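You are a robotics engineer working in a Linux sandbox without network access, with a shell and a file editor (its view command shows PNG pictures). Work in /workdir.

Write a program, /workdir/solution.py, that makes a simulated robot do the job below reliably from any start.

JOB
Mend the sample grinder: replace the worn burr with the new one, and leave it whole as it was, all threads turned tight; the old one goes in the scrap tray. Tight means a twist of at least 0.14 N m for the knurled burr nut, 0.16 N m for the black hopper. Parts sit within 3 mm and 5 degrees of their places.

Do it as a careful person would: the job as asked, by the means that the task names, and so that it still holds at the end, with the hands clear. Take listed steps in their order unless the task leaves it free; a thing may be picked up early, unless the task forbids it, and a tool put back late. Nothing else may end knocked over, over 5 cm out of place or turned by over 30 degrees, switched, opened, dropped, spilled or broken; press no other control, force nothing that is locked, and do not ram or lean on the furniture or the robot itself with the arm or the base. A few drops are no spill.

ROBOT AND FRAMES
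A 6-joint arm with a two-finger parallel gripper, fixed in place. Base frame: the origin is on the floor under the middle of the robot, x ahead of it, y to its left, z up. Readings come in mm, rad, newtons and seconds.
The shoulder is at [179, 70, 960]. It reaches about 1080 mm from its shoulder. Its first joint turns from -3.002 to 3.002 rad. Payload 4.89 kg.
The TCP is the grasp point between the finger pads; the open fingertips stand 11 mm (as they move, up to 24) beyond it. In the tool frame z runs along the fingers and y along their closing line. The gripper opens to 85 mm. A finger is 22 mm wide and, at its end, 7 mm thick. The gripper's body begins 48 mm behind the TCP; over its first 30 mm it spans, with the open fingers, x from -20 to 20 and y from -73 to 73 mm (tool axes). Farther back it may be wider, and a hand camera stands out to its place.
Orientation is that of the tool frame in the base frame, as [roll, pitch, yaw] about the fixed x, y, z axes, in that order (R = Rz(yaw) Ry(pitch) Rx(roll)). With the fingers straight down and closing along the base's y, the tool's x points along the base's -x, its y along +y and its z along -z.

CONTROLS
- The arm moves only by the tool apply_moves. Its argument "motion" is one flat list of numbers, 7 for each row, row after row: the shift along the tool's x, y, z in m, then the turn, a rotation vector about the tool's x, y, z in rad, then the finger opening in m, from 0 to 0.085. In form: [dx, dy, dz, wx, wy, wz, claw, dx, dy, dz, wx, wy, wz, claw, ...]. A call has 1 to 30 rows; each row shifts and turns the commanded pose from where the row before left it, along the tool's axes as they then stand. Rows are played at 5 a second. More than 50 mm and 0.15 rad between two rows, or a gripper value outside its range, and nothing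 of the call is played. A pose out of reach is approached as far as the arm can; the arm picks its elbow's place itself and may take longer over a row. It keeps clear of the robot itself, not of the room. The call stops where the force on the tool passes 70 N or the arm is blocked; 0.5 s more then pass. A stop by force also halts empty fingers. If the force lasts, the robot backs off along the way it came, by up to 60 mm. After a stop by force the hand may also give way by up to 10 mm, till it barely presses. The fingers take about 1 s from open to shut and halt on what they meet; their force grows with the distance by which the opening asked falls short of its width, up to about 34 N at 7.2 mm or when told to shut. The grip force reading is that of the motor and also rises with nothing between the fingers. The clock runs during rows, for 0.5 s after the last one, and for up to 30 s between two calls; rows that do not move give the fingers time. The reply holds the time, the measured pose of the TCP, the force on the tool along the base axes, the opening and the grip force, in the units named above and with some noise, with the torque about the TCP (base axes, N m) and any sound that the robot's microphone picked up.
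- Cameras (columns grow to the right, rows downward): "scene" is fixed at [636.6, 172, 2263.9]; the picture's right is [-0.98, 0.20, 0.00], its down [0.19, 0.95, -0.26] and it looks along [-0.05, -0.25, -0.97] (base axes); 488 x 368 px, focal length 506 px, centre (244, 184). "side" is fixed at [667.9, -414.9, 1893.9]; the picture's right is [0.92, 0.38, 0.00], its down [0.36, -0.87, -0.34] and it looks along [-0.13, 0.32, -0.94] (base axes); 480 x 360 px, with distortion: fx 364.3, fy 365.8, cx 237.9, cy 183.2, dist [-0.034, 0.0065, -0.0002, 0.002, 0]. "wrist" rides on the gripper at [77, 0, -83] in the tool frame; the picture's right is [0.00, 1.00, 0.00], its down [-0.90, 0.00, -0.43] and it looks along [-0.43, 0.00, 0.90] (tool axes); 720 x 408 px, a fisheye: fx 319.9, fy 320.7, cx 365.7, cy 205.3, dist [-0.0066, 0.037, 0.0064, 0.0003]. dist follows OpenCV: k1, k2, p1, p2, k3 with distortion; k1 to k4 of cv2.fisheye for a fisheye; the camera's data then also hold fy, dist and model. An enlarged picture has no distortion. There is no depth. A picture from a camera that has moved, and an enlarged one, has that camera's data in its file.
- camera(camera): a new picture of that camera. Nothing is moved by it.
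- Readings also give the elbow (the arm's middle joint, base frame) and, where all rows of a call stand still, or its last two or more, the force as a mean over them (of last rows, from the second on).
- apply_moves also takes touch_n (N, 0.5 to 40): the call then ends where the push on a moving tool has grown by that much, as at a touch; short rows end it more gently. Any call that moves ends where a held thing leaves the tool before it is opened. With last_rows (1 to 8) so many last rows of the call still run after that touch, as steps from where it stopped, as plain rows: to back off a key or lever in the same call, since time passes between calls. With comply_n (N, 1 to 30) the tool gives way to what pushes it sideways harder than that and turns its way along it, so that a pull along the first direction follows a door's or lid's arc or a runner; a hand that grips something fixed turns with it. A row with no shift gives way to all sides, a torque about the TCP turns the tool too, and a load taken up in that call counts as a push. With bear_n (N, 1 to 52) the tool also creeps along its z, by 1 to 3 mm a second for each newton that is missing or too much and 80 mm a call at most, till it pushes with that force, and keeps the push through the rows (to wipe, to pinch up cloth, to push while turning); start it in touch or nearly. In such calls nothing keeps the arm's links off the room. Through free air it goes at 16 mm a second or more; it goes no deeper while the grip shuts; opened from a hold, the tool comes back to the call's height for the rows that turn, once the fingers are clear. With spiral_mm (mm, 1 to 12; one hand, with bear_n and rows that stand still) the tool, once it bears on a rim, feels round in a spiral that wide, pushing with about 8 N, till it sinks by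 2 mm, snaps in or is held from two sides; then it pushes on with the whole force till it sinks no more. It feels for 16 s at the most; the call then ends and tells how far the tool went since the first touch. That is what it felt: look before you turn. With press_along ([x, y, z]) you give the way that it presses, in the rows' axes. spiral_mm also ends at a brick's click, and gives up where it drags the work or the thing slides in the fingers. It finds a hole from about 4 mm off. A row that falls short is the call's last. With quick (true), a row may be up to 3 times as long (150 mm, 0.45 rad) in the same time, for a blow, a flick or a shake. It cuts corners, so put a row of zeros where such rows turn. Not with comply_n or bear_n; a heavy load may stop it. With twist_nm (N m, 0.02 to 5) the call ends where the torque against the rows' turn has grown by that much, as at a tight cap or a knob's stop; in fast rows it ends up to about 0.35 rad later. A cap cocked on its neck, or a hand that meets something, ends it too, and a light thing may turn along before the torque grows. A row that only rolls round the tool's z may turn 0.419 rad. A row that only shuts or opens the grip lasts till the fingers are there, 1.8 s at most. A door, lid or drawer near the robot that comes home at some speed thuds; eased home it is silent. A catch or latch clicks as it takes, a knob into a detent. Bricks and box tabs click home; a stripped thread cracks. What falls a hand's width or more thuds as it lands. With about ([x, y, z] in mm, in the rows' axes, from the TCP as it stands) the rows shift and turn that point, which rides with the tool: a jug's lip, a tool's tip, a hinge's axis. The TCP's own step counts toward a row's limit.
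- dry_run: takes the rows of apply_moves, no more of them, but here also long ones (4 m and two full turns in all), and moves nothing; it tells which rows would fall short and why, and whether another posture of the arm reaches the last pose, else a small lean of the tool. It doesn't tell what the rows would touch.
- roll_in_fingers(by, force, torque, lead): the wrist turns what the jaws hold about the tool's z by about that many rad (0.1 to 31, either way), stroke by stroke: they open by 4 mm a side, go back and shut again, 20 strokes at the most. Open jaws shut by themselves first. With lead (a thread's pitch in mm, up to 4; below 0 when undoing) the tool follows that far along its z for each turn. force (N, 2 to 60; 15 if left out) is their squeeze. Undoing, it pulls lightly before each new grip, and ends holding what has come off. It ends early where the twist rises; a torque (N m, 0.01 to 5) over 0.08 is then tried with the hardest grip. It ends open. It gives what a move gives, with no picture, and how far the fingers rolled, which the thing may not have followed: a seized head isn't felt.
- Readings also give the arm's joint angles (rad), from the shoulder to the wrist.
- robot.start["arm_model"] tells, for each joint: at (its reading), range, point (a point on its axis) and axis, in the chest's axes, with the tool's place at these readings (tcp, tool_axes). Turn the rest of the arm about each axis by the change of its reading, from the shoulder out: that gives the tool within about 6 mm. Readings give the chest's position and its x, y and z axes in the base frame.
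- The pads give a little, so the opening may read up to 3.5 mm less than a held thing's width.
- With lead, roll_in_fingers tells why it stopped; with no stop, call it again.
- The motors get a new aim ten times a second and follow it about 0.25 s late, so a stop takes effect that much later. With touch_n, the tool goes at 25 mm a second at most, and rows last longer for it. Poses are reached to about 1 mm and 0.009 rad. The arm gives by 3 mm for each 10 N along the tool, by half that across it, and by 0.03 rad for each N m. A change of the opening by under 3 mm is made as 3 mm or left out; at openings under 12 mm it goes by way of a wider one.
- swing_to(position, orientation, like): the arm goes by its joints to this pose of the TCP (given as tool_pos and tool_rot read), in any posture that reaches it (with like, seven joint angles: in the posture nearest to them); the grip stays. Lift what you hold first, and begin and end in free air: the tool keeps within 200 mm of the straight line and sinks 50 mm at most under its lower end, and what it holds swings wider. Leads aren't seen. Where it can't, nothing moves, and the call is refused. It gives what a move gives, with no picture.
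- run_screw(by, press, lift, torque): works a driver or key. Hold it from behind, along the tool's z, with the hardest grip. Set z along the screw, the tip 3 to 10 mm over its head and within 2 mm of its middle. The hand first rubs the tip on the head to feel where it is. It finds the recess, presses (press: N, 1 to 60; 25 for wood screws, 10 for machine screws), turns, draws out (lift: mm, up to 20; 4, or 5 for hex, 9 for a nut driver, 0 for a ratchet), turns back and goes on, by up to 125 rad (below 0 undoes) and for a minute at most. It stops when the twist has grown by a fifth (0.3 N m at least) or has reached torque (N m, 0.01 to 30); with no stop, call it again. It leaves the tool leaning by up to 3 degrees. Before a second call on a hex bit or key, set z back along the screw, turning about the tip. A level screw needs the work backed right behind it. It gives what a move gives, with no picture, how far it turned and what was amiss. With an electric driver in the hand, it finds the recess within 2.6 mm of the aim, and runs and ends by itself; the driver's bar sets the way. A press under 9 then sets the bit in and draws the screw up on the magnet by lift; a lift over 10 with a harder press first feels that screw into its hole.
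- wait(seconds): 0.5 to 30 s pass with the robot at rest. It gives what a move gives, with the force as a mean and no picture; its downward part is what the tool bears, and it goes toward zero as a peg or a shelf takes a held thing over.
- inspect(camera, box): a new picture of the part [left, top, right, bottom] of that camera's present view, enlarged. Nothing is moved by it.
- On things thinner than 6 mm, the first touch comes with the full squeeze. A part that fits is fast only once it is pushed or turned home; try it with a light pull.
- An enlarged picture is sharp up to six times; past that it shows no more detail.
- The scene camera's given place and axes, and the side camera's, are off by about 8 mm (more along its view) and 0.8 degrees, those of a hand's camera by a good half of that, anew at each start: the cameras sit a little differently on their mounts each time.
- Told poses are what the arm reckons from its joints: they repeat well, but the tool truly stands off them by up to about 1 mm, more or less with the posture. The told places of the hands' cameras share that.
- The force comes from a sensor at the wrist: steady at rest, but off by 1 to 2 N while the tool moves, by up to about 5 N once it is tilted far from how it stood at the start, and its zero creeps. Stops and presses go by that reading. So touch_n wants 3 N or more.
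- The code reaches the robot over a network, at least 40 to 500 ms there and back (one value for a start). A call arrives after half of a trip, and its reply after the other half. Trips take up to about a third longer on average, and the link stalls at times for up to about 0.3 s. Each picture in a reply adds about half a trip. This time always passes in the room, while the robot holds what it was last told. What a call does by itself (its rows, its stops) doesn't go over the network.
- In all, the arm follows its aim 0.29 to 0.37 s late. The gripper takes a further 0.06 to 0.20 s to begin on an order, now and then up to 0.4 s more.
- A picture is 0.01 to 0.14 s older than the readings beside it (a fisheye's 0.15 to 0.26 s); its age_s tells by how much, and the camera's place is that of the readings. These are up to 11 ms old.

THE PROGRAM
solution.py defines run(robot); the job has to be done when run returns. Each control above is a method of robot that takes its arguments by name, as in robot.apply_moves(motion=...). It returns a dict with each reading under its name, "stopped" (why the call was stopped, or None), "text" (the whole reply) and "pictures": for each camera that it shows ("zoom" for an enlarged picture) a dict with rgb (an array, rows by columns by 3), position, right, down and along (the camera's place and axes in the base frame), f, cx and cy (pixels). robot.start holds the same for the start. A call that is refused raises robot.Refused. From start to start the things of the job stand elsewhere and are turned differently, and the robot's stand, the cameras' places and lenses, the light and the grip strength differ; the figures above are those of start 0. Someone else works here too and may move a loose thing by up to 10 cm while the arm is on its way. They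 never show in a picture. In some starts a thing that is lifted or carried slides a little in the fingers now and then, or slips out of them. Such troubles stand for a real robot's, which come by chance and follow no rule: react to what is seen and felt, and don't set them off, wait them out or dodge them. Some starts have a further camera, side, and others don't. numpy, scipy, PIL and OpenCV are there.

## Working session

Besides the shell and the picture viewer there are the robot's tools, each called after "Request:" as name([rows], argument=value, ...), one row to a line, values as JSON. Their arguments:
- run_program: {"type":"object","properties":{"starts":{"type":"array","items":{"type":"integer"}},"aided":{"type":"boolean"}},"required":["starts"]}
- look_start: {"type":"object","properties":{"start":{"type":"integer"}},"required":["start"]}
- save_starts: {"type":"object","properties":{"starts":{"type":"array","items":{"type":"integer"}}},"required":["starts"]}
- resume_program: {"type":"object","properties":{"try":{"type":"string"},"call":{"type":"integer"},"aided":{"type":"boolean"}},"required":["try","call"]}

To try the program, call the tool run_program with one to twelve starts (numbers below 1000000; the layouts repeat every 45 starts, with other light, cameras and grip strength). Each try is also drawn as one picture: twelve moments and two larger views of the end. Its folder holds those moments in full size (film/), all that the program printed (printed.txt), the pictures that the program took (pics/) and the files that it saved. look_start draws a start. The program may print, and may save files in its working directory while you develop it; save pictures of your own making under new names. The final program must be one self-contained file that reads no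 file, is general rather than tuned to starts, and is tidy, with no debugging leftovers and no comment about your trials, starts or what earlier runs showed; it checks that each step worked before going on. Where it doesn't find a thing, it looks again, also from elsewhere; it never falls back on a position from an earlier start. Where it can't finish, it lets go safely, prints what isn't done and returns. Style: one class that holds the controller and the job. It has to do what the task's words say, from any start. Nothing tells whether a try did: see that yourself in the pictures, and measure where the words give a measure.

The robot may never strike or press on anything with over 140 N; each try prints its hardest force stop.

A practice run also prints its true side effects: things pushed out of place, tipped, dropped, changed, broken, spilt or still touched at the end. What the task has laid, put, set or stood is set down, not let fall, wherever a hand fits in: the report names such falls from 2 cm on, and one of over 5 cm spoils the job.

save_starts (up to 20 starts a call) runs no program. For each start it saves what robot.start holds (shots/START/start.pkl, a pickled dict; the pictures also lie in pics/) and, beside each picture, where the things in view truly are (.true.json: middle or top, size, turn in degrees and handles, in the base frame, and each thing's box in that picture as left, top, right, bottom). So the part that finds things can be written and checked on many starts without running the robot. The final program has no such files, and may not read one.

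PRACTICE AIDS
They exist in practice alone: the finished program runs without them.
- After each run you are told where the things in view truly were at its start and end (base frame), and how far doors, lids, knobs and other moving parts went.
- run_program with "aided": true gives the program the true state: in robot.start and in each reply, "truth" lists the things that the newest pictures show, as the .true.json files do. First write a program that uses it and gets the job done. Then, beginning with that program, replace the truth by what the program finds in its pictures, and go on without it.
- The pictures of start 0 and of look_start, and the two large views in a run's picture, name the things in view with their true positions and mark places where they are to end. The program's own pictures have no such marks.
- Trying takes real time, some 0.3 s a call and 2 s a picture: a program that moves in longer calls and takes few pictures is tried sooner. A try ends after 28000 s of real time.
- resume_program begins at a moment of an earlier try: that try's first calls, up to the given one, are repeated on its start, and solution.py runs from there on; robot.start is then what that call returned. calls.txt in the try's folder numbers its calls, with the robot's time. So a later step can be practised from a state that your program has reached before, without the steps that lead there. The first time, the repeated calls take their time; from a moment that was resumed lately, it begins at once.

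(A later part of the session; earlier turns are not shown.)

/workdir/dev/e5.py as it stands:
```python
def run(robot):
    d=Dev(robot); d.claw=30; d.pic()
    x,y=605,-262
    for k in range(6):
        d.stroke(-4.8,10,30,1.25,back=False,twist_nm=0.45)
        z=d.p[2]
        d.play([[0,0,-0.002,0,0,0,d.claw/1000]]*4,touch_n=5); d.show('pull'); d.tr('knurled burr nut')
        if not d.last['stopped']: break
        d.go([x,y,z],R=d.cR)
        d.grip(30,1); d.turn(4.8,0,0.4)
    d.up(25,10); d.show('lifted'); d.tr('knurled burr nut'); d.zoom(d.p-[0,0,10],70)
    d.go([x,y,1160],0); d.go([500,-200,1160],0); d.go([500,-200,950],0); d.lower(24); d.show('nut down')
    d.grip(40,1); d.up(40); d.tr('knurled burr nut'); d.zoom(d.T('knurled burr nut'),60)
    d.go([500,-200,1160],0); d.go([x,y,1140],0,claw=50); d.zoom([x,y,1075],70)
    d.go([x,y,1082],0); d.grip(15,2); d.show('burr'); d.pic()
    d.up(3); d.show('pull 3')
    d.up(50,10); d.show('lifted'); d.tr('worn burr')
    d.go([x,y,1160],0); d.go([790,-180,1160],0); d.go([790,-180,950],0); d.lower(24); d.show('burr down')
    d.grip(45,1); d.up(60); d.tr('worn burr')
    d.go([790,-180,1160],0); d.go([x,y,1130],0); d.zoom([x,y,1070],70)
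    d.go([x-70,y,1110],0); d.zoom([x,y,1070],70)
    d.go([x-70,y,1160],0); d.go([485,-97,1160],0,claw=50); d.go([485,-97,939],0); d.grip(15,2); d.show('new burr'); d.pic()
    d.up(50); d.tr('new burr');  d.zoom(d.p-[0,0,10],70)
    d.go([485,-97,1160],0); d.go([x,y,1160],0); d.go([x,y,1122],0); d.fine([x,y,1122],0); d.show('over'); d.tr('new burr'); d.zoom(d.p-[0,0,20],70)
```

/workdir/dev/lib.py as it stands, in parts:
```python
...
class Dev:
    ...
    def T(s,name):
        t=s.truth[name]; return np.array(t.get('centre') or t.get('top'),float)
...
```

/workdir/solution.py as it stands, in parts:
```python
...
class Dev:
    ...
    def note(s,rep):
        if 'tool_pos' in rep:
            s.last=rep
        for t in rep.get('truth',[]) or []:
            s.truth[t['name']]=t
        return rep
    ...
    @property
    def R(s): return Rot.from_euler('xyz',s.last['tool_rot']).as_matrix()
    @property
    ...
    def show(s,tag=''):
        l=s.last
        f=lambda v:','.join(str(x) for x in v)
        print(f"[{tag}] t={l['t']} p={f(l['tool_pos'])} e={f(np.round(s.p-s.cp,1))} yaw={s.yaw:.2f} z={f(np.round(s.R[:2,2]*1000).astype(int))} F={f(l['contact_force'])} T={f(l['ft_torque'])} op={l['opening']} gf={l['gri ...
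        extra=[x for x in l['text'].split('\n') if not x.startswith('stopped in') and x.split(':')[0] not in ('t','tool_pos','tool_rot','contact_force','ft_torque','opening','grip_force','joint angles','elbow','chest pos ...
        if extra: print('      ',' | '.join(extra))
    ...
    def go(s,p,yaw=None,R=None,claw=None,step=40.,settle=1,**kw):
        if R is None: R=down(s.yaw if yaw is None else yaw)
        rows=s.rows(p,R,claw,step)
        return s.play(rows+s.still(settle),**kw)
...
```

View /workdir/m.png

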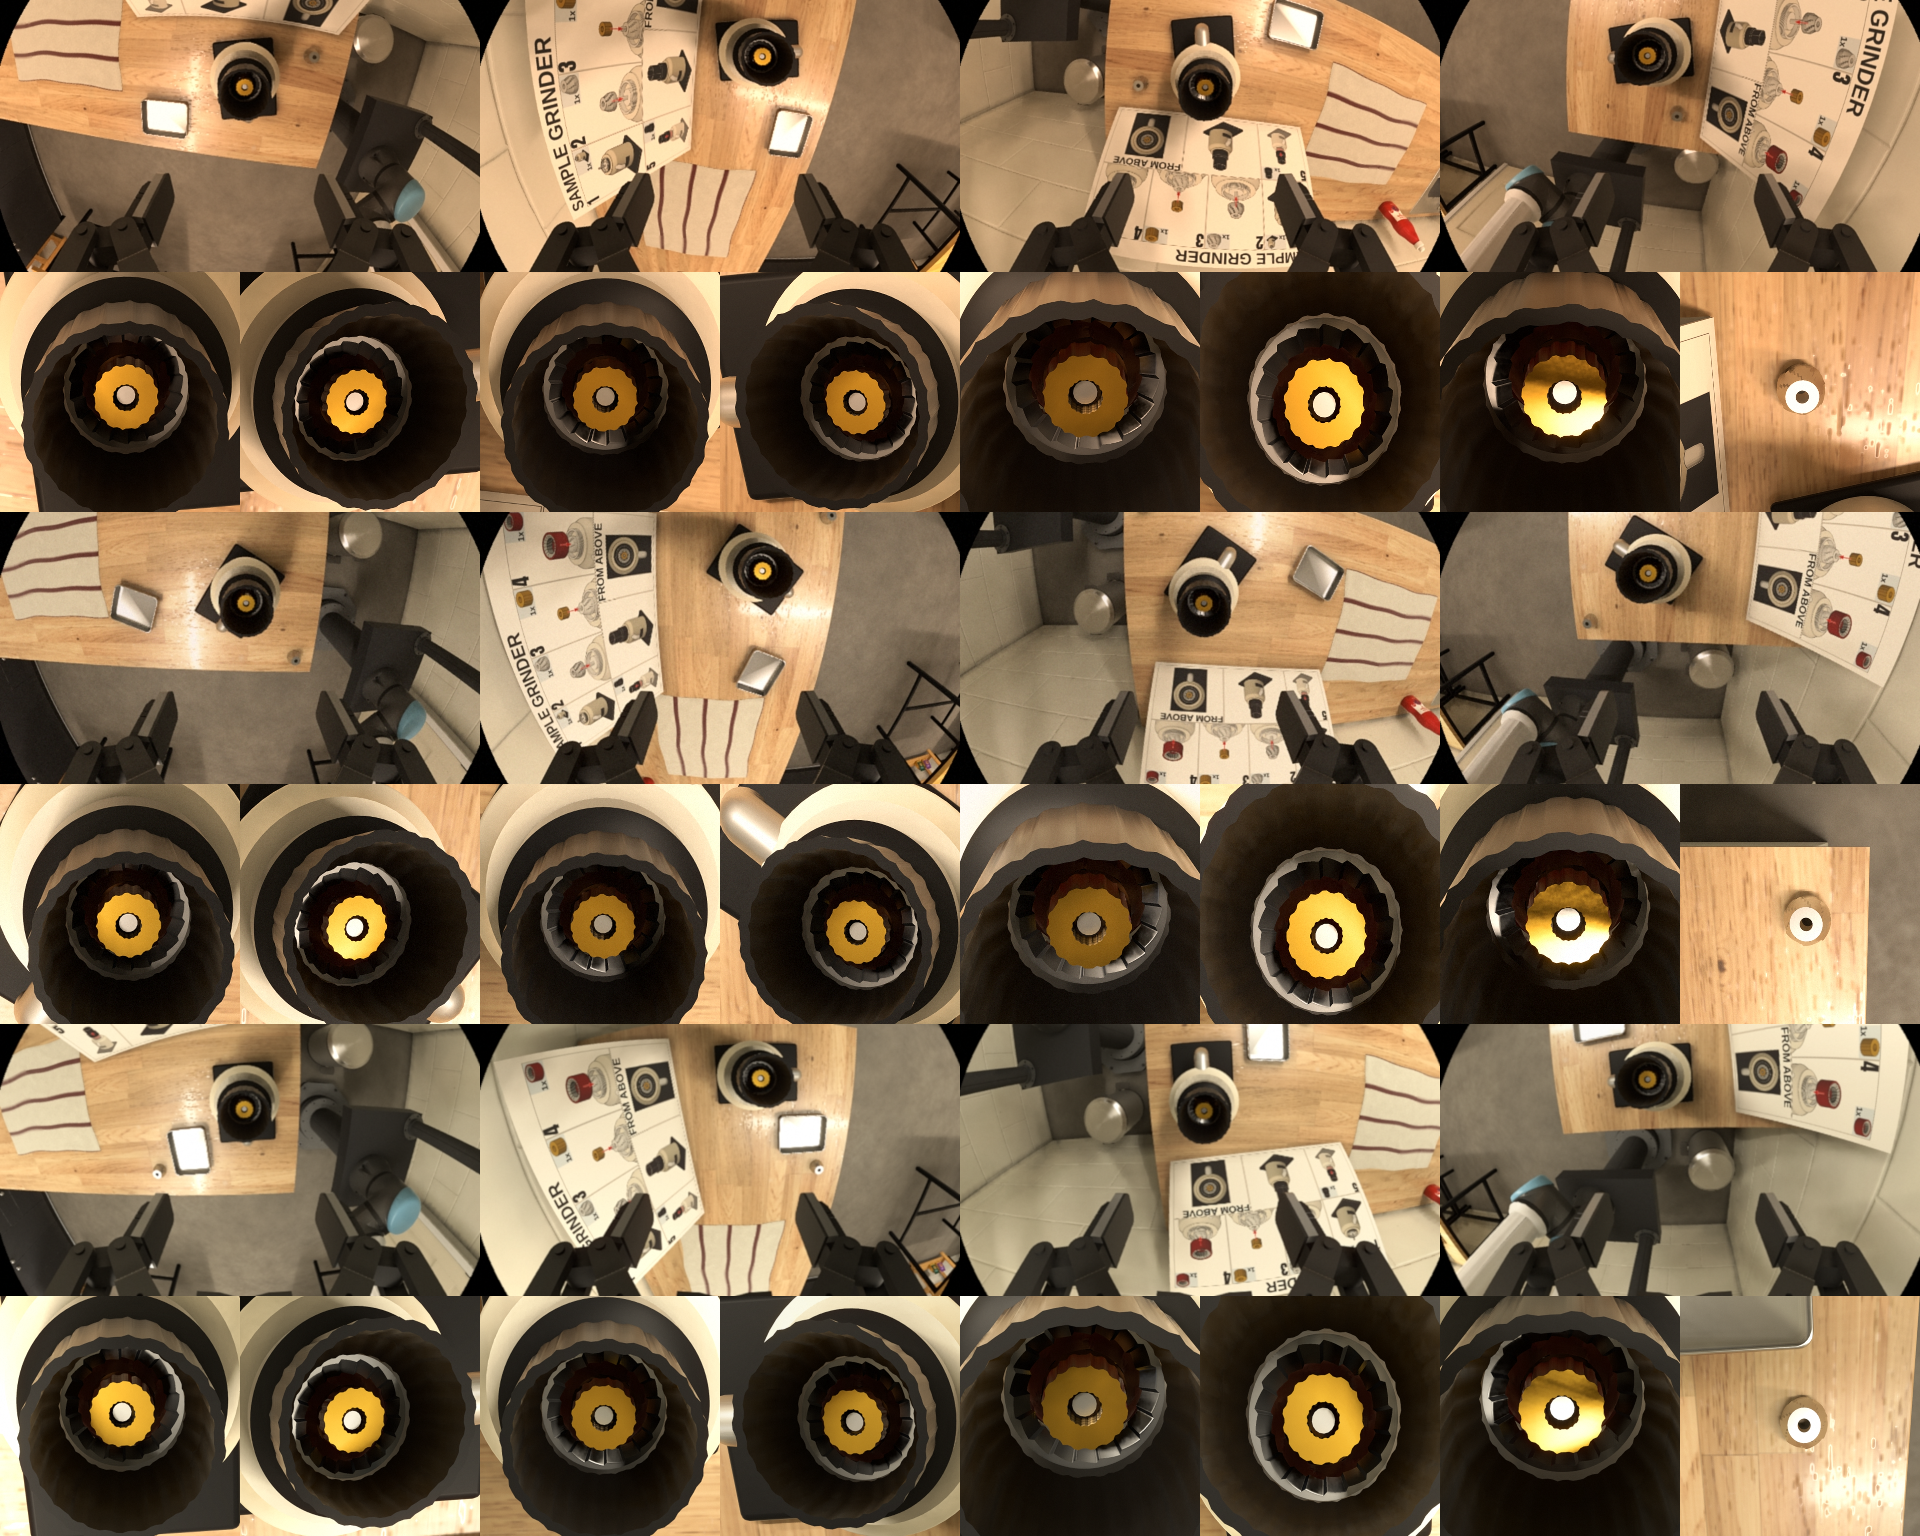

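```bash
cd /workdir; cat > dev/vis.py <<'E'
import numpy as np, cv2
from scipy.spatial.transform import Rotation as Rot
from scipy.optimize import least_squares
UP=np.array([0,0,1.])
class V:
    def __init__(self): self.mount=np.zeros(6)
    def view(self, picture, on_hand):
        rgb = picture['rgb'].astype(np.float32)
        return dict(picture, rgb=rgb, tone=np.sqrt(rgb + 4), on_hand=on_hand,
                    axes=Rot.from_matrix([picture['right'], picture['down'], picture['along']]).as_matrix())
    def camera_pose(self, view, mount=None):
        if not view['on_hand']:
            return view['position'], view['axes']
        mount = self.mount if mount is None else mount
        return view['position'] + mount[:3] @ view['axes'], Rot.from_rotvec(mount[3:]).as_matrix() @ view['axes']
    def project(self, view, points):
        origin, axes = self.camera_pose(view)
        x, y, z = np.moveaxis((np.asarray(points) - origin) @ axes.T, -1, 0)
        r = np.hypot(x, y) + 1e-9
        k = view.get('dist', np.zeros(4))
        if view.get('model') == 'fisheye':
            a = np.arctan2(r, z)
            scale = a * np.polyval([k[3], k[2], k[1], k[0], 1], a * a) / r
        else:
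            z = np.maximum(z, 1.)
            scale = np.polyval([k[1], k[0], 1], np.minimum(r / z, 1.5) ** 2) / z
        return np.stack([view['cx'] - .5 + view['f'] * scale * x, view['cy'] - .5 + view.get('fy', view['f']) * scale * y], -1)
    def sample(self, view, points, layer='rgb'):
        pixels = self.project(view, points).astype(np.float32)
        height, width = view['rgb'].shape[:2]
        seen = ((pixels > 1) & (pixels < [width - 2, height - 2])).all(-1)
        return cv2.remap(view[layer], pixels, None, cv2.INTER_LINEAR, borderMode=cv2.BORDER_REPLICATE), seen
    @staticmethod
    def grid(centre, half, step):
        ticks = np.arange(-round(half / step), round(half / step) + 1) * step
        x, y = np.meshgrid(ticks, ticks)
        return np.stack([x, y, 0 * x], -1) + centre
    def roundness(self, view, radii, points):
        step = points[0, 1, 0] - points[0, 0, 0]
        tone, seen = self.sample(view, points, 'tone')
        tone = cv2.GaussianBlur(tone, (0, 0), 1.)
        gx, gy = (cv2.Sobel(tone, -1, *d, scale=1 / 8) for d in ((1, 0), (0, 1)))
        weight = seen / ((gx * gx + gy * gy).sum(-1) + .05)
        edges = ((gx * gx - gy * gy).sum(-1) + 2j * (gx * gy).sum(-1)) * weight
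        x, y, _ = np.moveaxis(self.grid(0, max(radii) + 3 * step, step), -1, 0)
        kernel = 0
        for radius in radii:
            band = np.exp(-.5 * ((np.hypot(x, y) - radius) / step / .8) ** 2)
            kernel = kernel + band / band.sum() / len(radii) * np.exp(2j * np.arctan2(y, x))
        return sum(cv2.filter2D(f(edges).astype(np.float32), -1, f(kernel), borderType=cv2.BORDER_CONSTANT) for f in (np.real, np.imag))
    def fit_face(self, view, radii, centre, tol=.4, normal=UP, free='xyz', widths=(1.6,1.,.7)):
        origin, _ = self.camera_pose(view)
        angles = np.linspace(0, 2 * np.pi, 120, endpoint=False)
        state = np.r_[centre, normal[:2] / normal[2]]
        n={'xy':2,'xyz':3,'tilt':5}[free]
        def unpack(s):
            normal = np.r_[s[3:], 1.]
            return s[:3], normal / np.linalg.norm(normal)
        for width in widths:
            centre, normal = unpack(state)
            first = np.cross([0, 1, 0], normal); first /= np.linalg.norm(first)
            spokes = np.outer(np.cos(angles), first) + np.outer(np.sin(angles), np.cross(normal, first))
            offsets = np.linspace(-1.3, 1.3, 53) * width
            rays, wanted = [], []
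            for radius in radii:
                tone, seen = self.sample(view, centre + spokes[:, None] * (radius + offsets)[:, None], 'tone')
                tone = cv2.GaussianBlur(tone, (0, 0), sigmaX=.12 / (offsets[1] - offsets[0]), sigmaY=.3)
                slope = np.linalg.norm(np.gradient(tone, offsets, axis=1), axis=-1)
                best = (slope * np.exp(-.5 * (offsets / width) ** 2))[:, 2:-2].argmax(1) + 2
                keep = seen.all(1) & (slope[np.arange(len(best)), best] > .8)
                rays.append((centre + spokes * (radius + offsets[best])[:, None] - origin)[keep])
                wanted.append(np.full(keep.sum(), radius))
            rays, wanted = np.vstack(rays), np.concatenate(wanted)
            if len(rays) < 30:
                return centre, normal, 0., None
            def misfit(values):
                centre, normal = unpack(np.r_[values, state[n:]])
                hits = origin + rays * ((centre - origin) @ normal / (rays @ normal))[:, None]
                return np.linalg.norm(hits - centre, axis=1) - wanted
            fit = least_squares(misfit, state[:n], loss='cauchy', f_scale=tol, x_scale=[1, 1, 1, .02, .02][:n])
            state[:n] = fit.x
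        return *unpack(state), np.sum(np.abs(fit.fun) < tol) / (len(angles) * len(radii)), (wanted,fit.fun)
E
cat > dev/t1.py <<'E'
import sys,pickle,time; sys.path.insert(0,'dev')
from vis import *
np.set_printoptions(precision=2,suppress=True,linewidth=170)
for s in (1,3,6,8,12,14,17,19):
    d=pickle.load(open(f'runs/010_start{s}/data.pkl','rb')); v=V()
    N=np.array(d['truth']['knurled burr nut']['centre']); N[2]=1092
    obs=[]
    for c in d['cal']:
        w=v.view(c,True); t0=time.time()
        g=v.grid(N,25,.4); m=v.roundness(w,[10.2,4.2],g); i=np.unravel_index(m.argmax(),m.shape)
        ce,n,q,_=v.fit_face(w,[10.2],g[i],tol=.45)
        if q>.7: obs.append((w,w['axes']@(ce-w['position'])))
        print('%.2f/%.2f'%(m.max(),q),end=' ')
    def res(x):
        out=[]
        for w,loc in obs:
            o,A=v.camera_pose(w,x[:6]); pr=A@(x[6:9]-o); dd=np.linalg.norm(pr); dl=np.linalg.norm(loc)
            out+=list((pr/dd-loc/dl)*dd/.15)+[(dd-dl*x[9])/1.]
        return np.r_[out,x[:3]/5,x[3:6]/.01,(x[8]-1091.6)/.3,(x[9]-1)/.02]
    f=least_squares(res,np.r_[np.zeros(6),N,1.],x_scale=[1,1,1,.005,.005,.005,1,1,1,.01])
    r=f.fun[:4*len(obs)].reshape(-1,4)
    print('\n',s,len(obs),'mount',f.x[:3],np.degrees(f.x[3:6]),'P-true',f.x[6:9]-N,'scale %.4f'%f.x[9],'\n   lat',np.linalg.norm(r[:,:3],axis=1)*.15,'dist',r[:,3])
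E
python3 dev/t1.py
```

```text
0.82/0.96 0.78/0.87 0.83/0.98 0.15/0.57 0.15/0.00 0.51/0.88 0.15/0.84 
 1 5 mount [21.73 -9.33 12.12] [2.25 3.67 2.53] P-true [-4.93  1.65 -0.34] scale 0.9459 
   lat [1.2  0.5  1.27 0.6  1.3 ] dist [ 10.84  -0.84  -4.53 -13.04   3.47]
0.91/1.00 0.92/1.00 0.89/1.00 0.91/1.00 0.81/0.97 0.92/1.00 0.85/0.98 
 3 7 mount [ 0.36 -0.18 -1.  ] [0.26 0.34 0.23] P-true [ 0.28 -0.47 -0.41] scale 1.0117 
   lat [0.13 0.24 0.05 0.14 0.18 0.24 0.14] dist [-0.05  0.37 -0.08  0.04 -0.03  0.05 -0.27]
0.91/1.00 0.92/1.00 0.87/1.00 0.92/0.99 0.78/0.99 0.92/1.00 0.84/1.00 
 6 7 mount [-1.98 -2.82 -2.71] [-0.21  0.28  0.55] P-true [-0.42  0.03 -0.4 ] scale 1.0136 
   lat [0.1  0.11 0.17 0.13 0.17 0.17 0.06] dist [-0.48  0.54  0.29 -0.29  0.4  -0.2  -0.09]
0.90/1.00 0.91/1.00 0.88/1.00 0.92/1.00 0.81/0.98 0.92/1.00 0.85/0.97 
 8 7 mount [-2.65 -3.16 -1.95] [-0.18 -0.23 -0.03] P-true [-0.52 -0.43 -0.4 ] scale 1.0134 
   lat [0.12 0.08 0.09 0.13 0.03 0.09 0.08] dist [ 0.47  0.07  0.05 -0.35 -0.36 -0.17  0.36]
0.91/1.00 0.92/1.00 0.89/1.00 0.91/1.00 0.87/1.00 0.91/1.00 0.82/1.00 
 12 7 mount [-1.46 -0.11  5.27] [ 0.06 -0.22  0.28] P-true [ 0.21  0.41 -0.38] scale 1.0145 
   lat [0.31 0.04 0.02 0.27 0.2  0.22 0.06] dist [ 0.49  0.2  -0.57  0.24 -0.08 -0.23 -0.06]
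0.91/1.00 0.92/1.00 0.89/1.00 0.91/1.00 0.81/0.97 0.93/1.00 0.89/0.98 
 14 7 mount [0.3  3.05 0.25] [-0.14  0.28 -0.12] P-true [ 0.25 -0.28 -0.4 ] scale 1.0138 
   lat [0.05 0.01 0.05 0.1  0.04 0.1  0.07] dist [ 0.04  0.48  0.1  -0.13 -0.07 -0.42 -0.1 ]
0.90/1.00 0.89/1.00 0.88/1.00 0.91/1.00 0.92/1.00 0.86/1.00 0.70/0.84 
 17 7 mount [-2.62 -1.09  0.86] [ 0.09 -0.29  0.15] P-true [-0.3  -0.13 -0.39] scale 1.0093 
   lat [0.04 0.14 0.07 0.14 0.15 0.2  0.1 ] dist [ 0.67  0.5   0.46  0.42  0.17 -0.15 -2.88]
0.90/1.00 0.90/1.00 0.69/1.00 0.85/1.00 0.54/1.00 0.52/0.99 0.38/0.45 
 19 6 mount [ -2.9   -0.03 -21.7 ] [-0.24  0.14  0.35] P-true [ 0.3   0.45 -0.47] scale 1.0078 
   lat [0.07 0.22 0.1  0.09 0.23 0.22] dist [ 0.3   0.12  0.47  0.14 -0.89 -0.65]
```

```bash
cd /workdir; cat > dev/t2.py <<'E'
import sys,pickle,time; sys.path.insert(0,'dev')
from vis import *
np.set_printoptions(precision=2,suppress=True,linewidth=170)
def calib(d):
    v=V(); N=np.array(d['truth']['knurled burr nut']['centre']); N[2]=1092; obs=[]
    for c in d['cal']:
        w=v.view(c,True)
        g=v.grid(N,25,.4); m=v.roundness(w,[10.2,4.2],g); i=np.unravel_index(m.argmax(),m.shape)
        ce,n,q,_=v.fit_face(w,[10.3],g[i],tol=.45)
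        if q>.85 and m.max()>.45: obs.append((w,w['axes']@(ce-w['position'])))
    def res(x):
        out=[]
        for w,loc in obs:
            o,A=v.camera_pose(w,x[:6]); pr=A@(x[6:9]-o); dd=np.linalg.norm(pr); dl=np.linalg.norm(loc)
            out+=list((pr/dd-loc/dl)*dd/.15)+[(dd-dl*x[9])/1.]
        return np.r_[out,x[:3]/[5,5,12],x[3:6]/.01,(x[8]-1091.6)/.3,(x[9]-1)/.02]
    f=least_squares(res,np.r_[np.zeros(6),N,1.],x_scale=[1,1,1,.005,.005,.005,1,1,1,.01])
    v.mount=f.x[:6]; return v,f.x[6:9]
def hue(rgb):
    L=np.log(rgb+6); return np.stack([L[...,0]-L[...,1],L[...,1]-L[...,2],L[...,0]],-1)
def wood_ref(v,w,c):
    g=v.grid(c,260,4); rgb,seen=v.sample(w,g); h=hue(rgb)[seen&(np.linalg.norm(g-c,axis=-1)>90)]
    h=h[h[:,2]>np.percentile(h[:,2],90)-.9]
    k=h[:,0]+h[:,1]; ref=np.median(h[np.abs(k-np.percentile(k,85))<.12],0)
    return ref
def wood(v,w,g,ref):
    rgb,seen=v.sample(w,g); h=hue(rgb)-ref
    d=np.sqrt(((h[...,0]+h[...,1])/.27)**2+((h[...,0]-h[...,1])/.25)**2+(np.minimum(h[...,2]+.55,0)/.45)**2)
    return np.clip(1.5-d,0,1)*seen
if __name__=='__main__':
  tiles=[]
  for s in (1,3,6,8,12,14,17,19):
    d=pickle.load(open(f'runs/010_start{s}/data.pkl','rb')); v,N=calib(d)
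    ws=[v.view(c,True) for c in d['high']]; c=np.r_[N[:2],910]
    refs=[wood_ref(v,w,c) for w in ws]; print(s,v.mount[:3],np.array(refs).ravel())
    g=v.grid(c,460,2)
    W=np.max([wood(v,w,g,r) for w,r in zip(ws,refs)],0)
    g2=g+[0,0,24]; W2=np.max([wood(v,w,g2,r) for w,r in zip(ws,refs)],0)
    tiles.append(np.dstack([W,W2,W2])*255)
  cv2.imwrite('m.png',np.vstack([np.hstack(tiles[:4]),np.hstack(tiles[4:])]))
E
python3 dev/t2.py
```

```text
1 [2.61 2.71 0.9 ] [0.25 0.36 5.07 0.25 0.35 5.18 0.25 0.36 5.01 0.25 0.37 5.07]
3 [ 0.36 -0.18 -1.03] [0.35 0.47 5.36 0.33 0.43 5.44 0.35 0.47 5.37 0.35 0.48 5.25]
6 [-1.98 -2.81 -2.76] [0.23 0.37 5.22 0.22 0.35 5.28 0.23 0.37 5.21 0.23 0.38 5.27]
8 [-2.65 -3.15 -1.99] [0.27 0.4  5.31 0.26 0.38 5.38 0.27 0.4  5.3  0.27 0.41 5.26]
12 [-1.46 -0.12  5.29] [0.15 0.35 4.98 0.15 0.35 5.08 0.16 0.36 5.04 0.16 0.37 5.  ]
14 [0.3  3.04 0.22] [0.22 0.37 5.37 0.23 0.37 5.37 0.23 0.38 5.33 0.23 0.39 5.24]
17 [-2.61 -1.1   0.85] [0.21 0.37 5.12 0.2  0.37 5.13 0.21 0.38 5.13 0.21 0.39 5.02]
19 [ -2.98   0.02 -22.01] [0.21 0.37 5.28 0.21 0.38 5.21 0.21 0.38 5.12 0.21 0.38 5.19][ WARN:0@2.104] global loadsave.cpp:1063 imwrite_ Unsupported depth image for selected encoder is fallbacked to CV_8U.
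```

View /workdir/m.png

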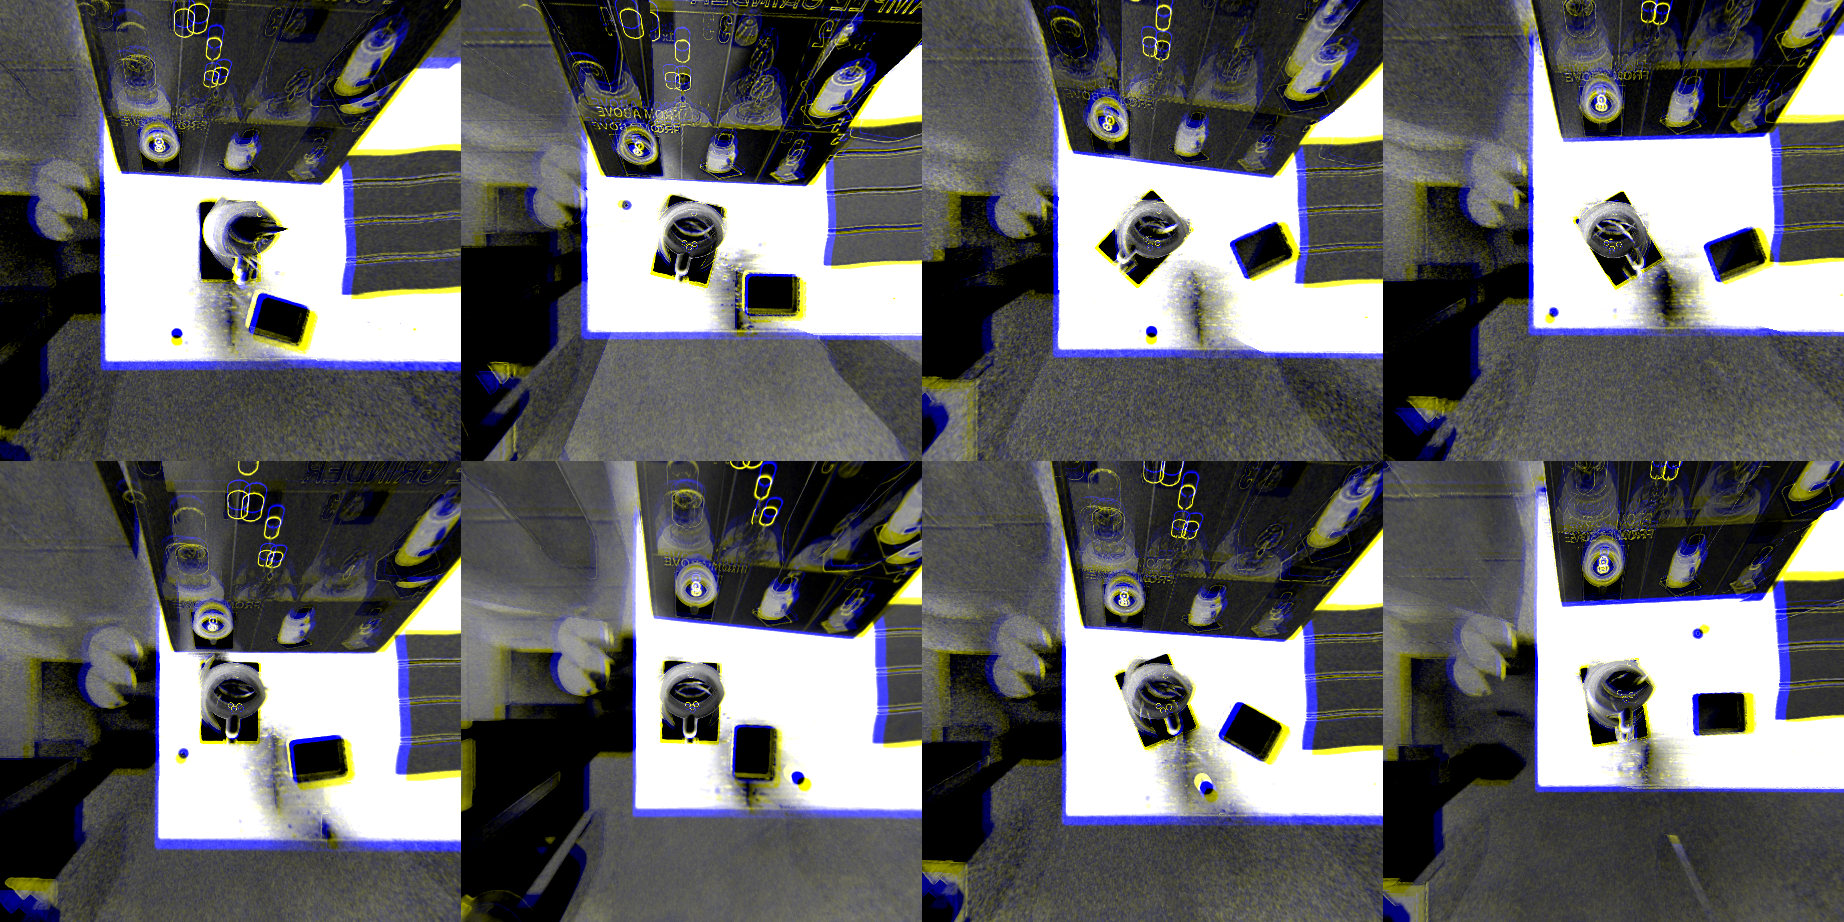

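```bash
cd /workdir; cat > dev/t3.py <<'E'
import sys,pickle,time,json; sys.path.insert(0,'dev')
from vis import *
from t2 import calib
from scipy.signal import find_peaks
np.set_printoptions(precision=2,suppress=True,linewidth=170)
def load(f):
    c=json.load(open(f+'.json')); c={k:(np.array(x) if isinstance(x,list) else x) for k,x in c.items()}
    c['rgb']=cv2.imread(f+'.png')[...,::-1].copy(); return c
def radial(v,w,c,r0,rmax):
    g=v.grid(np.array(c,float),8,.3); g2=v.grid(np.array(c,float),rmax+8,.3)
    m=v.roundness(w,r0,g2); m[np.linalg.norm(g2-c,axis=-1)>7]=0; i=np.unravel_index(m.argmax(),m.shape)
    ce=v.fit_face(w,r0,g2[i],free='xy')[0]
    a=np.linspace(0,6.28,180); r=np.arange(1,rmax,.05)
    P=ce+np.stack([np.cos(a),np.sin(a),0*a],-1)[:,None]*r[:,None]
    t,seen=v.sample(w,P,'tone'); t=cv2.GaussianBlur(t,(0,0),2); s=np.minimum(np.linalg.norm(np.gradient(t,r,axis=1),axis=-1),5).mean(0)
    pk=find_peaks(s,prominence=.4)[0]; return ce,[(round(r[k],2),round(float(s[k]),1)) for k in pk]
if __name__=='__main__':
    v=V()
    for name,f,c,r0,rm in [('ring','runs/006_start0/pics/034_zoom',[605,-262,1077],[26,22],32),('ring','runs/006_start0/pics/052_zoom',[620,-80,942],[26,22],32),
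        ('neck','runs/007_start0/pics/159_zoom',[605,-262,1057],[31,27],40),('body','runs/007_start0/pics/158_wrist',[605,-262,1045],[45],65),('burr','runs/003_start0/pics/017_zoom',[485,-97,934],[11,4.4],20),('worn','runs/007_start0/pics/140_zoom',[605,-262,1077],[11],20)]:
        print(name,*radial(v,v.view(load(f),True),c,r0,rm))
    for s in (3,14):
        d=pickle.load(open(f'runs/010_start{s}/data.pkl','rb')); v,N=calib(d)
        print('hopper',*radial(v,v.view(d['cal'][0],True),N+[0,0,39],[28.7],34))
        print('nut',*radial(v,v.view(d['cal'][5],True),N,[10.3],14))
        B=np.array(d['truth']['new burr']['centre'])+[0,0,12]
        print('burr',B,*radial(v,v.view(d['burr_high_zoom'],True),B,[11,4.4],20))
        for h in (100,110,120,130,136): print('body',h,*radial(v,v.view(d['high'][0],True),np.r_[N[:2],910+h],[52],66))
E
python3 dev/t3.py | sed 's/np.float64//g'
cat > dev/t4.py <<'E'
import sys,pickle,time,json,glob; sys.path.insert(0,'dev')
from vis import *
def circle(r,z,n=8):
    a=np.linspace(0,2*np.pi,n,endpoint=False); return np.stack([r*np.cos(a),r*np.sin(a),0*a+z],-1)
def grinder_map(v,w,g):
    origin,_=v.camera_pose(w)
    toward=origin-g; toward[...,2]=0; toward/=np.linalg.norm(toward,axis=-1,keepdims=True)+1e-9
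    across=np.cross(UP,toward)
    lum=np.log(w['rgb'].mean(-1)+2); lum=cv2.GaussianBlur(lum,(0,0),.7)
    lo,hi=np.percentile(lum,[3,97]); w['level']=np.clip((lum-lo)/(hi-lo),0,1).astype(np.float32)
    lv=lambda P:v.sample(w,P,'level')[0]
    dark=np.mean([lv(g+o) for o in np.vstack([circle(22,218),circle(22,185),circle(24,150)])],0)
    body=np.mean([lv(g+47*(np.cos(a)*toward+np.sin(a)*across)+z*UP) for a in np.linspace(-1.4,1.4,7) for z in (105,125)],0)
    rim=[lv(g+o) for o in circle(88,8,24)]
    foot=np.min([np.mean([rim[(k+j)%24] for j in (-2,-1,1,2)],0) for k in range(24)],0)
    return (body-dark)+.5*(body-foot)-3*~v.sample(w,g+130*UP)[1]
for s in range(20):
    st=pickle.load(open(f'shots/{s}/start.pkl','rb')); T={}
    for f in glob.glob(f'shots/{s}/pics/*.true.json'):
        for t in json.load(open(f))['things']: T[t['name']]=np.array(t.get('centre') or t.get('top'))
    v=V(); c=st['pictures']['scene']; C=c['position']+c['along']*(910-c['position'][2])/c['along'][2]
    out=[]
    for cam in ('scene','side'):
        w=v.view(st['pictures'][cam],False); g=v.grid(C,500,6); m=grinder_map(v,w,g); o=cam
        for k in range(3):
            i=np.unravel_index(m.argmax(),m.shape); o+=' %.2f@%3d'%(m[i],np.linalg.norm((g[i]-T['black hopper'])[:2])); m[np.linalg.norm(g-g[i],axis=-1)<70]=-9
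        out.append(o)
    print(s,*out)
E
python3 dev/t4.py
```

```text
ring [ 603.85 -259.33 1077.  ] [((4.4), 1.4), ((8.2), 1.7), ((12.45), 2.4), ((13.9), 1.4), ((15.8), 1.4), ((19.35), 2.6), ((22.0), 2.0), ((23.5), 1.9), ((26.1), 2.0)]
ring [619.08 -77.   942.  ] [((1.2), 1.3), ((9.65), 1.9), ((12.6), 1.9), ((19.1), 2.0), ((22.05), 2.4), ((26.15), 1.9), ((27.75), 1.3)]
neck [ 601.14 -259.23 1057.  ] [((4.05), 3.2), ((16.1), 4.6), ((18.85), 1.5), ((21.95), 1.5), ((26.9), 2.7), ((29.15), 1.6), ((31.65), 1.6), ((33.0), 1.4), ((38.75), 1.1)]
body [ 602.79 -259.03 1045.  ] [((1.25), 2.4), ((14.35), 1.6), ((27.2), 1.3), ((32.05), 1.5), ((34.75), 1.4), ((45.45), 1.6)]
burr [481.56 -93.7  934.  ] [((1.25), 2.0), ((4.6), 4.6), ((7.4), 1.0), ((11.6), 4.4), ((13.1), 0.8), ((18.3), 1.0)]
worn [ 602.06 -259.34 1077.  ] [((4.2), 3.5), ((11.1), 2.0), ((11.9), 2.3), ((16.0), 1.8), ((19.2), 1.6)]
hopper [ 568.24 -242.3  1130.59] [((1.4), 1.2), ((3.95), 1.9), ((5.45), 1.6), ((7.0), 2.3), ((11.7), 1.4), ((17.35), 1.3), ((23.8), 1.3), ((25.5), 3.1), ((28.5), 2.9), ((30.45), 1.4), ((33.15), 1.3)]
nut [ 568.25 -242.22 1091.59] [((2.9), 5.0), ((4.2), 5.0), ((10.35), 5.0), ((13.5), 2.7)]
burr [ 438. -292.  934.] [ 437.28 -292.8   934.  ] [((2.55), 1.0), ((4.3), 5.0), ((11.2), 5.0), ((14.15), 0.8), ((19.7), 0.7)]
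body 100 [ 568.12 -246.7  1010.  ] [((8.95), 1.4), ((17.7), 0.9), ((27.1), 1.3), ((52.1), 1.8)]
body 110 [ 568.19 -246.37 1020.  ] [((5.9), 1.2), ((27.5), 1.3), ((52.2), 1.9)]
body 120 [ 568.67 -245.98 1030.  ] [((3.85), 1.4), ((11.75), 1.0), ((20.3), 1.3), ((29.1), 1.8), ((51.85), 2.1)]
body 130 [ 568.58 -245.6  1040.  ] [((1.3), 1.8), ((16.05), 1.1), ((29.35), 1.5), ((51.5), 2.0)]
body 136 [ 569.67 -245.58 1046.  ] [((1.2), 2.0), ((14.7), 1.4), ((25.05), 1.5), ((29.85), 1.7), ((51.8), 1.8), ((64.2), 0.8)]
hopper [ 465.54 -278.63 1130.6 ] [((1.6), 1.6), ((3.9), 2.0), ((8.05), 2.2), ((11.4), 2.4), ((13.1), 2.0), ((15.5), 1.6), ((20.1), 1.5), ((25.85), 1.4), ((28.9), 2.3)]
nut [ 465.16 -275.32 1091.6 ] [((2.95), 5.0), ((4.15), 5.0), ((10.3), 5.0), ((13.4), 2.4)]
burr [ 679. -103.  934.] [ 678.91 -102.39  934.  ] [((2.6), 2.9), ((4.3), 5.0), ((11.25), 5.0), ((14.85), 1.3), ((17.2), 1.4)]
body 100 [ 464.75 -279.2  1010.  ] [((6.6), 1.1), ((27.4), 1.1), ((51.8), 1.6)]
body 110 [ 465.69 -278.98 1020.  ] [((4.7), 1.3), ((20.95), 1.1), ((28.4), 1.2), ((51.95), 1.8)]
body 120 [ 465.47 -278.42 1030.  ] [((2.35), 1.5), ((29.0), 1.5), ((52.25), 1.9)]
body 130 [ 465.24 -278.15 1040.  ] [((1.25), 1.8), ((15.85), 1.1), ((23.55), 1.3), ((51.8), 2.0)]
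body 136 [ 464.39 -277.73 1046.  ] [((1.3), 1.9), ((24.25), 1.7), ((30.75), 1.2), ((41.15), 1.0), ((52.0), 1.7)]
0 scene 1.31@ 17 1.06@118 0.75@632 side 1.11@ 12 1.10@257 0.75@295
1 scene 1.18@ 18 1.01@128 0.84@640 side 1.01@306 0.91@701 0.86@ 17
2 scene 1.22@ 10 0.89@122 0.84@438 side 1.18@  2 0.87@172 0.74@366
3 scene 1.28@ 13 0.84@ 80 0.80@218 side 1.19@  6 0.96@155 0.92@217
4 scene 1.29@ 17 0.91@141 0.76@271 side 1.08@311 1.04@255 1.04@  9
5 scene 1.27@ 20 0.93@120 0.72@222 side 1.19@  3 1.01@307 0.96@366
6 scene 1.42@ 14 0.92@ 79 0.84@191 side 1.22@ 14 0.97@341 0.71@264
7 scene 1.19@  4 0.94@839 0.90@727 side 1.35@ 20 1.03@160 0.88@752
8 scene 1.33@ 15 0.88@112 0.78@144 side 1.42@  7 0.71@ 66 0.66@257
9 scene 1.31@ 17 1.07@132 0.69@353 side 1.09@412 0.96@  4 0.78@882
10 scene 1.04@  8 0.98@344 0.95@354 side 1.37@ 10 0.99@149 0.84@229
11 scene 1.30@  2 0.86@111 0.76@213 side 1.10@ 23 0.91@ 56 0.81@333
12 scene 1.24@ 16 0.95@119 0.89@546 side 0.95@  7 0.91@504 0.84@658
13 scene 1.23@  5 0.89@142 0.79@686 side 0.97@  6 0.92@250 0.67@222
14 scene 1.26@ 13 0.76@141 0.69@155 side 1.06@  5 1.03@254 0.82@386
15 scene 1.22@  3 0.81@101 0.78@301 side 1.39@ 17 0.93@361 0.75@ 89
16 scene 1.31@ 26 0.99@406 0.95@344 side 1.27@  4 0.81@168 0.79@281
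17 scene 1.37@ 17 0.93@155 0.77@237 side 1.13@323 1.12@ 12 1.04@249
18 scene 1.31@ 24 1.04@112 0.79@182 side 0.90@  5 0.84@ 93 0.75@263
19 scene 0.93@ 18 0.81@141 0.75@360 side 1.29@  8 1.03@127 0.71@140
```

```bash
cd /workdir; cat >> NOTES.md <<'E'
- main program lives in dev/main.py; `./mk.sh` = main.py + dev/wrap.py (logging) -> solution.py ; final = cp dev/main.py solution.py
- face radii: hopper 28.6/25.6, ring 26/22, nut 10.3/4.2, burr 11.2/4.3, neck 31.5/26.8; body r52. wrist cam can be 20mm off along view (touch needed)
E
cat > dev/main.py <<'E'
"""Replace the sample grinder's worn burr.

Lengths are in mm, angles in rad, torques in N m. A part's foot is the middle
of its underside, its face the flat ring on its top. The tool's twist is its
turn about the vertical, counted from the direction in which the arm points.
"""
from types import SimpleNamespace as Record

import cv2
import numpy as np
from scipy.optimize import least_squares
from scipy.spatial.transform import Rotation

UP = np.array([0., 0., 1.])

# radii: edges of the face; seat: foot over the bench when assembled; grip: TCP over the foot;
# width: between the fingers; thread: length that is screwed; tight, torque: least and aimed twist.
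BURR = dict(height=24, radii=(11.2, 4.3), outer=17, seat=143, grip=29.5, width=33, thread=0)
PARTS = {
    'hopper': Record(height=85, radii=(28.6, 25.6), outer=36, seat=136, grip=72, width=57.5,
                     thread=4.5, pitch=2., tight=.16, torque=.235),
    'ring': Record(height=32, radii=(26., 22.), outer=26, seat=135, grip=34, width=52, thread=0),
    'nut': Record(height=15, radii=(10.3, 4.2), outer=11, seat=167, grip=26, width=20.4,
                  thread=7.3, pitch=1.25, tight=.14, torque=.2),
    'worn burr': Record(**BURR),
    'new burr': Record(**BURR),
    'neck': Record(height=11.7, radii=(31.5, 26.8), seat=135),
}
SHAFT_TIP = 178
TRAY_FLOOR = 4
BENCH_GUESS = 910
STROKE = 2.6
ATTEMPTS = 6


class GrinderMender:
    """Arm control, vision and the job.

    InterruptedError means that a step went wrong and may be tried again,
    RuntimeError that the job cannot be finished.
    """

    def __init__(self, robot):
        self.robot = robot
        self.reading = robot.start
        self.aim = self.tool_pose()
        self.claw = 85.
        self.read_arm_model(robot.start)
        lens = self.make_view(robot.start['pictures']['wrist'], True)
        position, rotation = self.aim
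        self.lens = dict(lens, position=(lens['position'] - position) @ rotation, axes=lens['axes'] @ rotation)
        self.mount = np.zeros(6)
        self.bench = BENCH_GUESS
        self.axis = None
        self.wood = None
        self.chart = None
        self.card = None
        self.tray = None
        self.stack = ['worn burr', 'nut', 'ring', 'hopper']
        self.places = {}
        self.held = None
        self.hold = None

    # ---- Geometry of the arm

    def read_arm_model(self, start):
        model = start['arm_model']
        points, axes = np.array(model['point']), np.array(model['axis'])
        self.base = points[0] + start['chest position']
        self.upper_arm = np.linalg.norm(np.cross(points[3] - points[1], axes[1]))
        self.forearm = np.linalg.norm(np.cross(points[4] - points[3], axes[1]))
        self.side_offset = (points[6] - points[0]) @ axes[1]
        self.wrist_offset = abs((points[6] - points[4]) @ axes[5])
        self.hand_length = (model['tcp'] - points[5]) @ axes[6]

    def tool_pose(self):
        return (np.array(self.reading['tool_pos'], float),
                Rotation.from_euler('xyz', self.reading['tool_rot']).as_matrix())

    def heading(self, point):
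        """The first joint's angle when the wrist stands over this point."""
        x, y, _ = point - self.base
        return np.arctan2(y, x) - np.arcsin(self.side_offset / max(np.hypot(x, y), self.side_offset))

    def wrist_joints(self, position, rotation):
        """The three wrist joints from the hand inward, and the normal of the arm's plane."""
        last = position - self.hand_length * rotation[:, 2]
        heading = self.heading(last)
        normal = np.array([-np.sin(heading), np.cos(heading), 0])
        middle = last - self.wrist_offset * self.unit(np.cross(rotation[:, 2], normal))
        return last, middle, middle - self.side_offset * normal, normal

    def within_reach(self, position, rotation, pivot=None):
        """The pose, leaned outward about a point of the tool as far as the arm's length demands."""
        if pivot is None:
            pivot = self.hold.foot if self.held else np.zeros(3)
        fixed = position + rotation @ pivot
        for _ in range(200):
            *_, first, normal = self.wrist_joints(position, rotation)
            if np.linalg.norm(first - self.base) <= self.upper_arm + self.forearm - 4.5:
                break
            rotation = Rotation.from_rotvec(-.004 * normal).as_matrix() @ rotation
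            position = fixed - rotation @ pivot
        return position, rotation

    @staticmethod
    def unit(vector):
        return vector / (np.linalg.norm(vector, axis=-1, keepdims=True) + 1e-12)

    @classmethod
    def swing(cls, start, end):
        """The rotation vector of the least turn from one direction to another."""
        axis = np.cross(start, end)
        return cls.unit(axis) * np.arctan2(np.linalg.norm(axis), start @ end)

    @staticmethod
    def orient(yaw, lean=(0, 0, 0)):
        return (Rotation.from_rotvec(lean) * Rotation.from_euler('xyz', [np.pi, 0, np.pi + yaw])).as_matrix()

    def yaw_and_lean(self, position, rotation):
        lean = self.swing(-UP, rotation[:, 2])
        ahead = Rotation.from_rotvec(-lean).apply(-rotation[:, 0])
        heading = self.heading(position)
        return heading + (np.arctan2(ahead[1], ahead[0]) - heading + np.pi) % (2 * np.pi) - np.pi, lean

    def twist(self):
        return self.yaw_and_lean(*self.aim)[0] - self.heading(self.aim[0])

    # ---- Keeping clear

    def obstacles(self, ignore):
        """Upright cylinders as x, y, radius and height over the bench."""
        things = [[*foot[:2], PARTS[name].outer, PARTS[name].height]
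                  for name, foot in self.places.items() if name != ignore]
        if self.axis is not None:
            things += [[*self.axis[:2], radius, height] for radius, height in
                       ((120, 10), (85, 118), (54, 138), (36, self.stack_height()))]
        if self.tray is not None and ignore != 'tray':
            things.append([*self.tray.centre[:2], 60, 22])
        return np.array(things).reshape(-1, 4)

    def stack_height(self):
        return max([SHAFT_TIP] + [PARTS[name].seat + PARTS[name].height for name in self.stack])

    def body(self, position, rotation, claw):
        """Spheres that cover the hand, its load, the wrist and the forearm."""
        spheres = [[0, 0, z, 44] for z in (-100, -140, -180)] + [[77, y, -92, 24] for y in (-10, 10)]
        for side in (-1, 1):
            spheres += [[0, side * (claw / 2 + 2), 12, 11], [0, side * (claw / 2 + 7), -15, 14],
                        [0, side * (claw / 4 + 32), -45, 21], [0, side * 38, -70, 22]]
        if self.held:
            spheres += [[*(self.hold.foot + [x, y, -5]), 5] for x, y, _ in self.circle(PARTS[self.held].outer - 5, 0)]
        spheres = np.array(spheres, float)
        last, middle, first, normal = self.wrist_joints(position, rotation)
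        span = np.linalg.norm(first - self.base)
        along = (span ** 2 + self.upper_arm ** 2 - self.forearm ** 2) / (2 * span)
        toward = (first - self.base) / span
        elbow = self.base + along * toward + np.sqrt(max(self.upper_arm ** 2 - along ** 2, 0)) * np.cross(toward, normal)
        arm = [last, middle, (middle + first) / 2] + [first + share * (elbow - first) for share in (0, .2, .4, .6)]
        return np.vstack([position + spheres[:, :3] @ rotation.T, arm]), np.r_[spheres[:, 3], np.full(len(arm), 55)]

    def gaps(self, position, rotation, claw=None, ignore=None):
        """The least distance of the robot from each obstacle."""
        centres, radii = self.body(position, rotation, self.claw if claw is None else claw)
        things = self.obstacles(ignore)
        heights = centres[:, 2] - self.bench
        aside = np.linalg.norm(centres[:, None, :2] - things[:, :2], axis=-1) - things[:, 2]
        gaps = (np.maximum(aside, heights[:, None] - things[:, 3]) - radii[:, None]).min(0)
        if self.card is not None:
            along, behind, _ = ((centres - self.card.centre) @ self.card.axes).T
            front = .94 * (np.abs(behind - 96) - 96 + .36 * heights)
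            gaps = np.r_[gaps, (np.max([front, np.abs(along) - 215, heights - 267], 0) - radii).min()]
        return gaps

    def crowding(self, position, rotation, claw=None, ignore=None):
        return np.sum(np.minimum(self.gaps(position, rotation, claw, ignore) - 25, 0) ** 2)

    # ---- Moving

    def play(self, rows, **options):
        """Play rows of shift and turn. Returns the reason for a stop, if there was one."""
        for first in range(0, len(rows), 30):
            chunk = rows[first:first + 30]
            motion = [float(value) for shift, turn in chunk for value in (*(shift / 1000), *turn, self.claw / 1000)]
            self.reading = self.robot.apply_moves(motion=motion, **options)
            self.follow(chunk)
            if self.held and self.reading['opening'] < PARTS[self.held].width - 7:
                name, self.held = self.held, None
                self.places[name] = self.on_bench(self.aim[0])
                raise InterruptedError(f'the {name} slipped out of the fingers')
            if self.reading['stopped']:
                if not options:
                    raise InterruptedError(self.reading['stopped'])
                return self.reading['stopped']
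        return None

    def follow(self, rows):
        """Keep track of the commanded pose, from which the next rows start."""
        position, rotation = self.aim
        reached, turned = self.tool_pose()
        trail = [self.aim]
        for shift, turn in rows:
            trail += [(position + rotation @ shift * share, rotation @ Rotation.from_rotvec(turn * share).as_matrix())
                      for share in (.25, .5, .75, 1)]
            position, rotation = trail[-1]
        if self.reading['stopped']:
            position, rotation = min(trail, key=lambda pose: np.linalg.norm(pose[0] - reached)
                                     + 50 * np.linalg.norm(pose[1] - turned))
        if np.linalg.norm(reached - position) > 5 or np.linalg.norm(turned - rotation) > .06:
            position, rotation = reached, turned
        elif not self.reading['stopped'] and np.linalg.norm(sum(shift for shift, _ in rows)) > 20:
            position = position + .35 * (reached - position)
            rotation = rotation @ Rotation.from_rotvec(.35 * Rotation.from_matrix(rotation.T @ turned).as_rotvec()).as_matrix()
        self.aim = position, rotation

    @staticmethod
    def pause(count):
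        return [(np.zeros(3), np.zeros(3))] * count

    def path(self, start, end, count):
        (yaw0, lean0), (yaw1, lean1) = self.yaw_and_lean(*start), self.yaw_and_lean(*end)
        return [self.within_reach(start[0] + share * (end[0] - start[0]),
                                  self.orient(yaw0 + share * (yaw1 - yaw0), lean0 + share * (lean1 - lean0)))
                for share in np.linspace(0, 1, count + 1)[1:]]

    def rows_between(self, start, end, pace):
        turn = abs(self.yaw_and_lean(*end)[0] - self.yaw_and_lean(*start)[0])
        count = int(max(np.linalg.norm(end[0] - start[0]) / pace, turn / .14)) + 1
        while True:
            poses = [start] + self.path(start, end, count)
            rows = [((p1 - p0) @ r0, Rotation.from_matrix(r0.T @ r1).as_rotvec())
                    for (p0, r0), (p1, r1) in zip(poses, poses[1:])]
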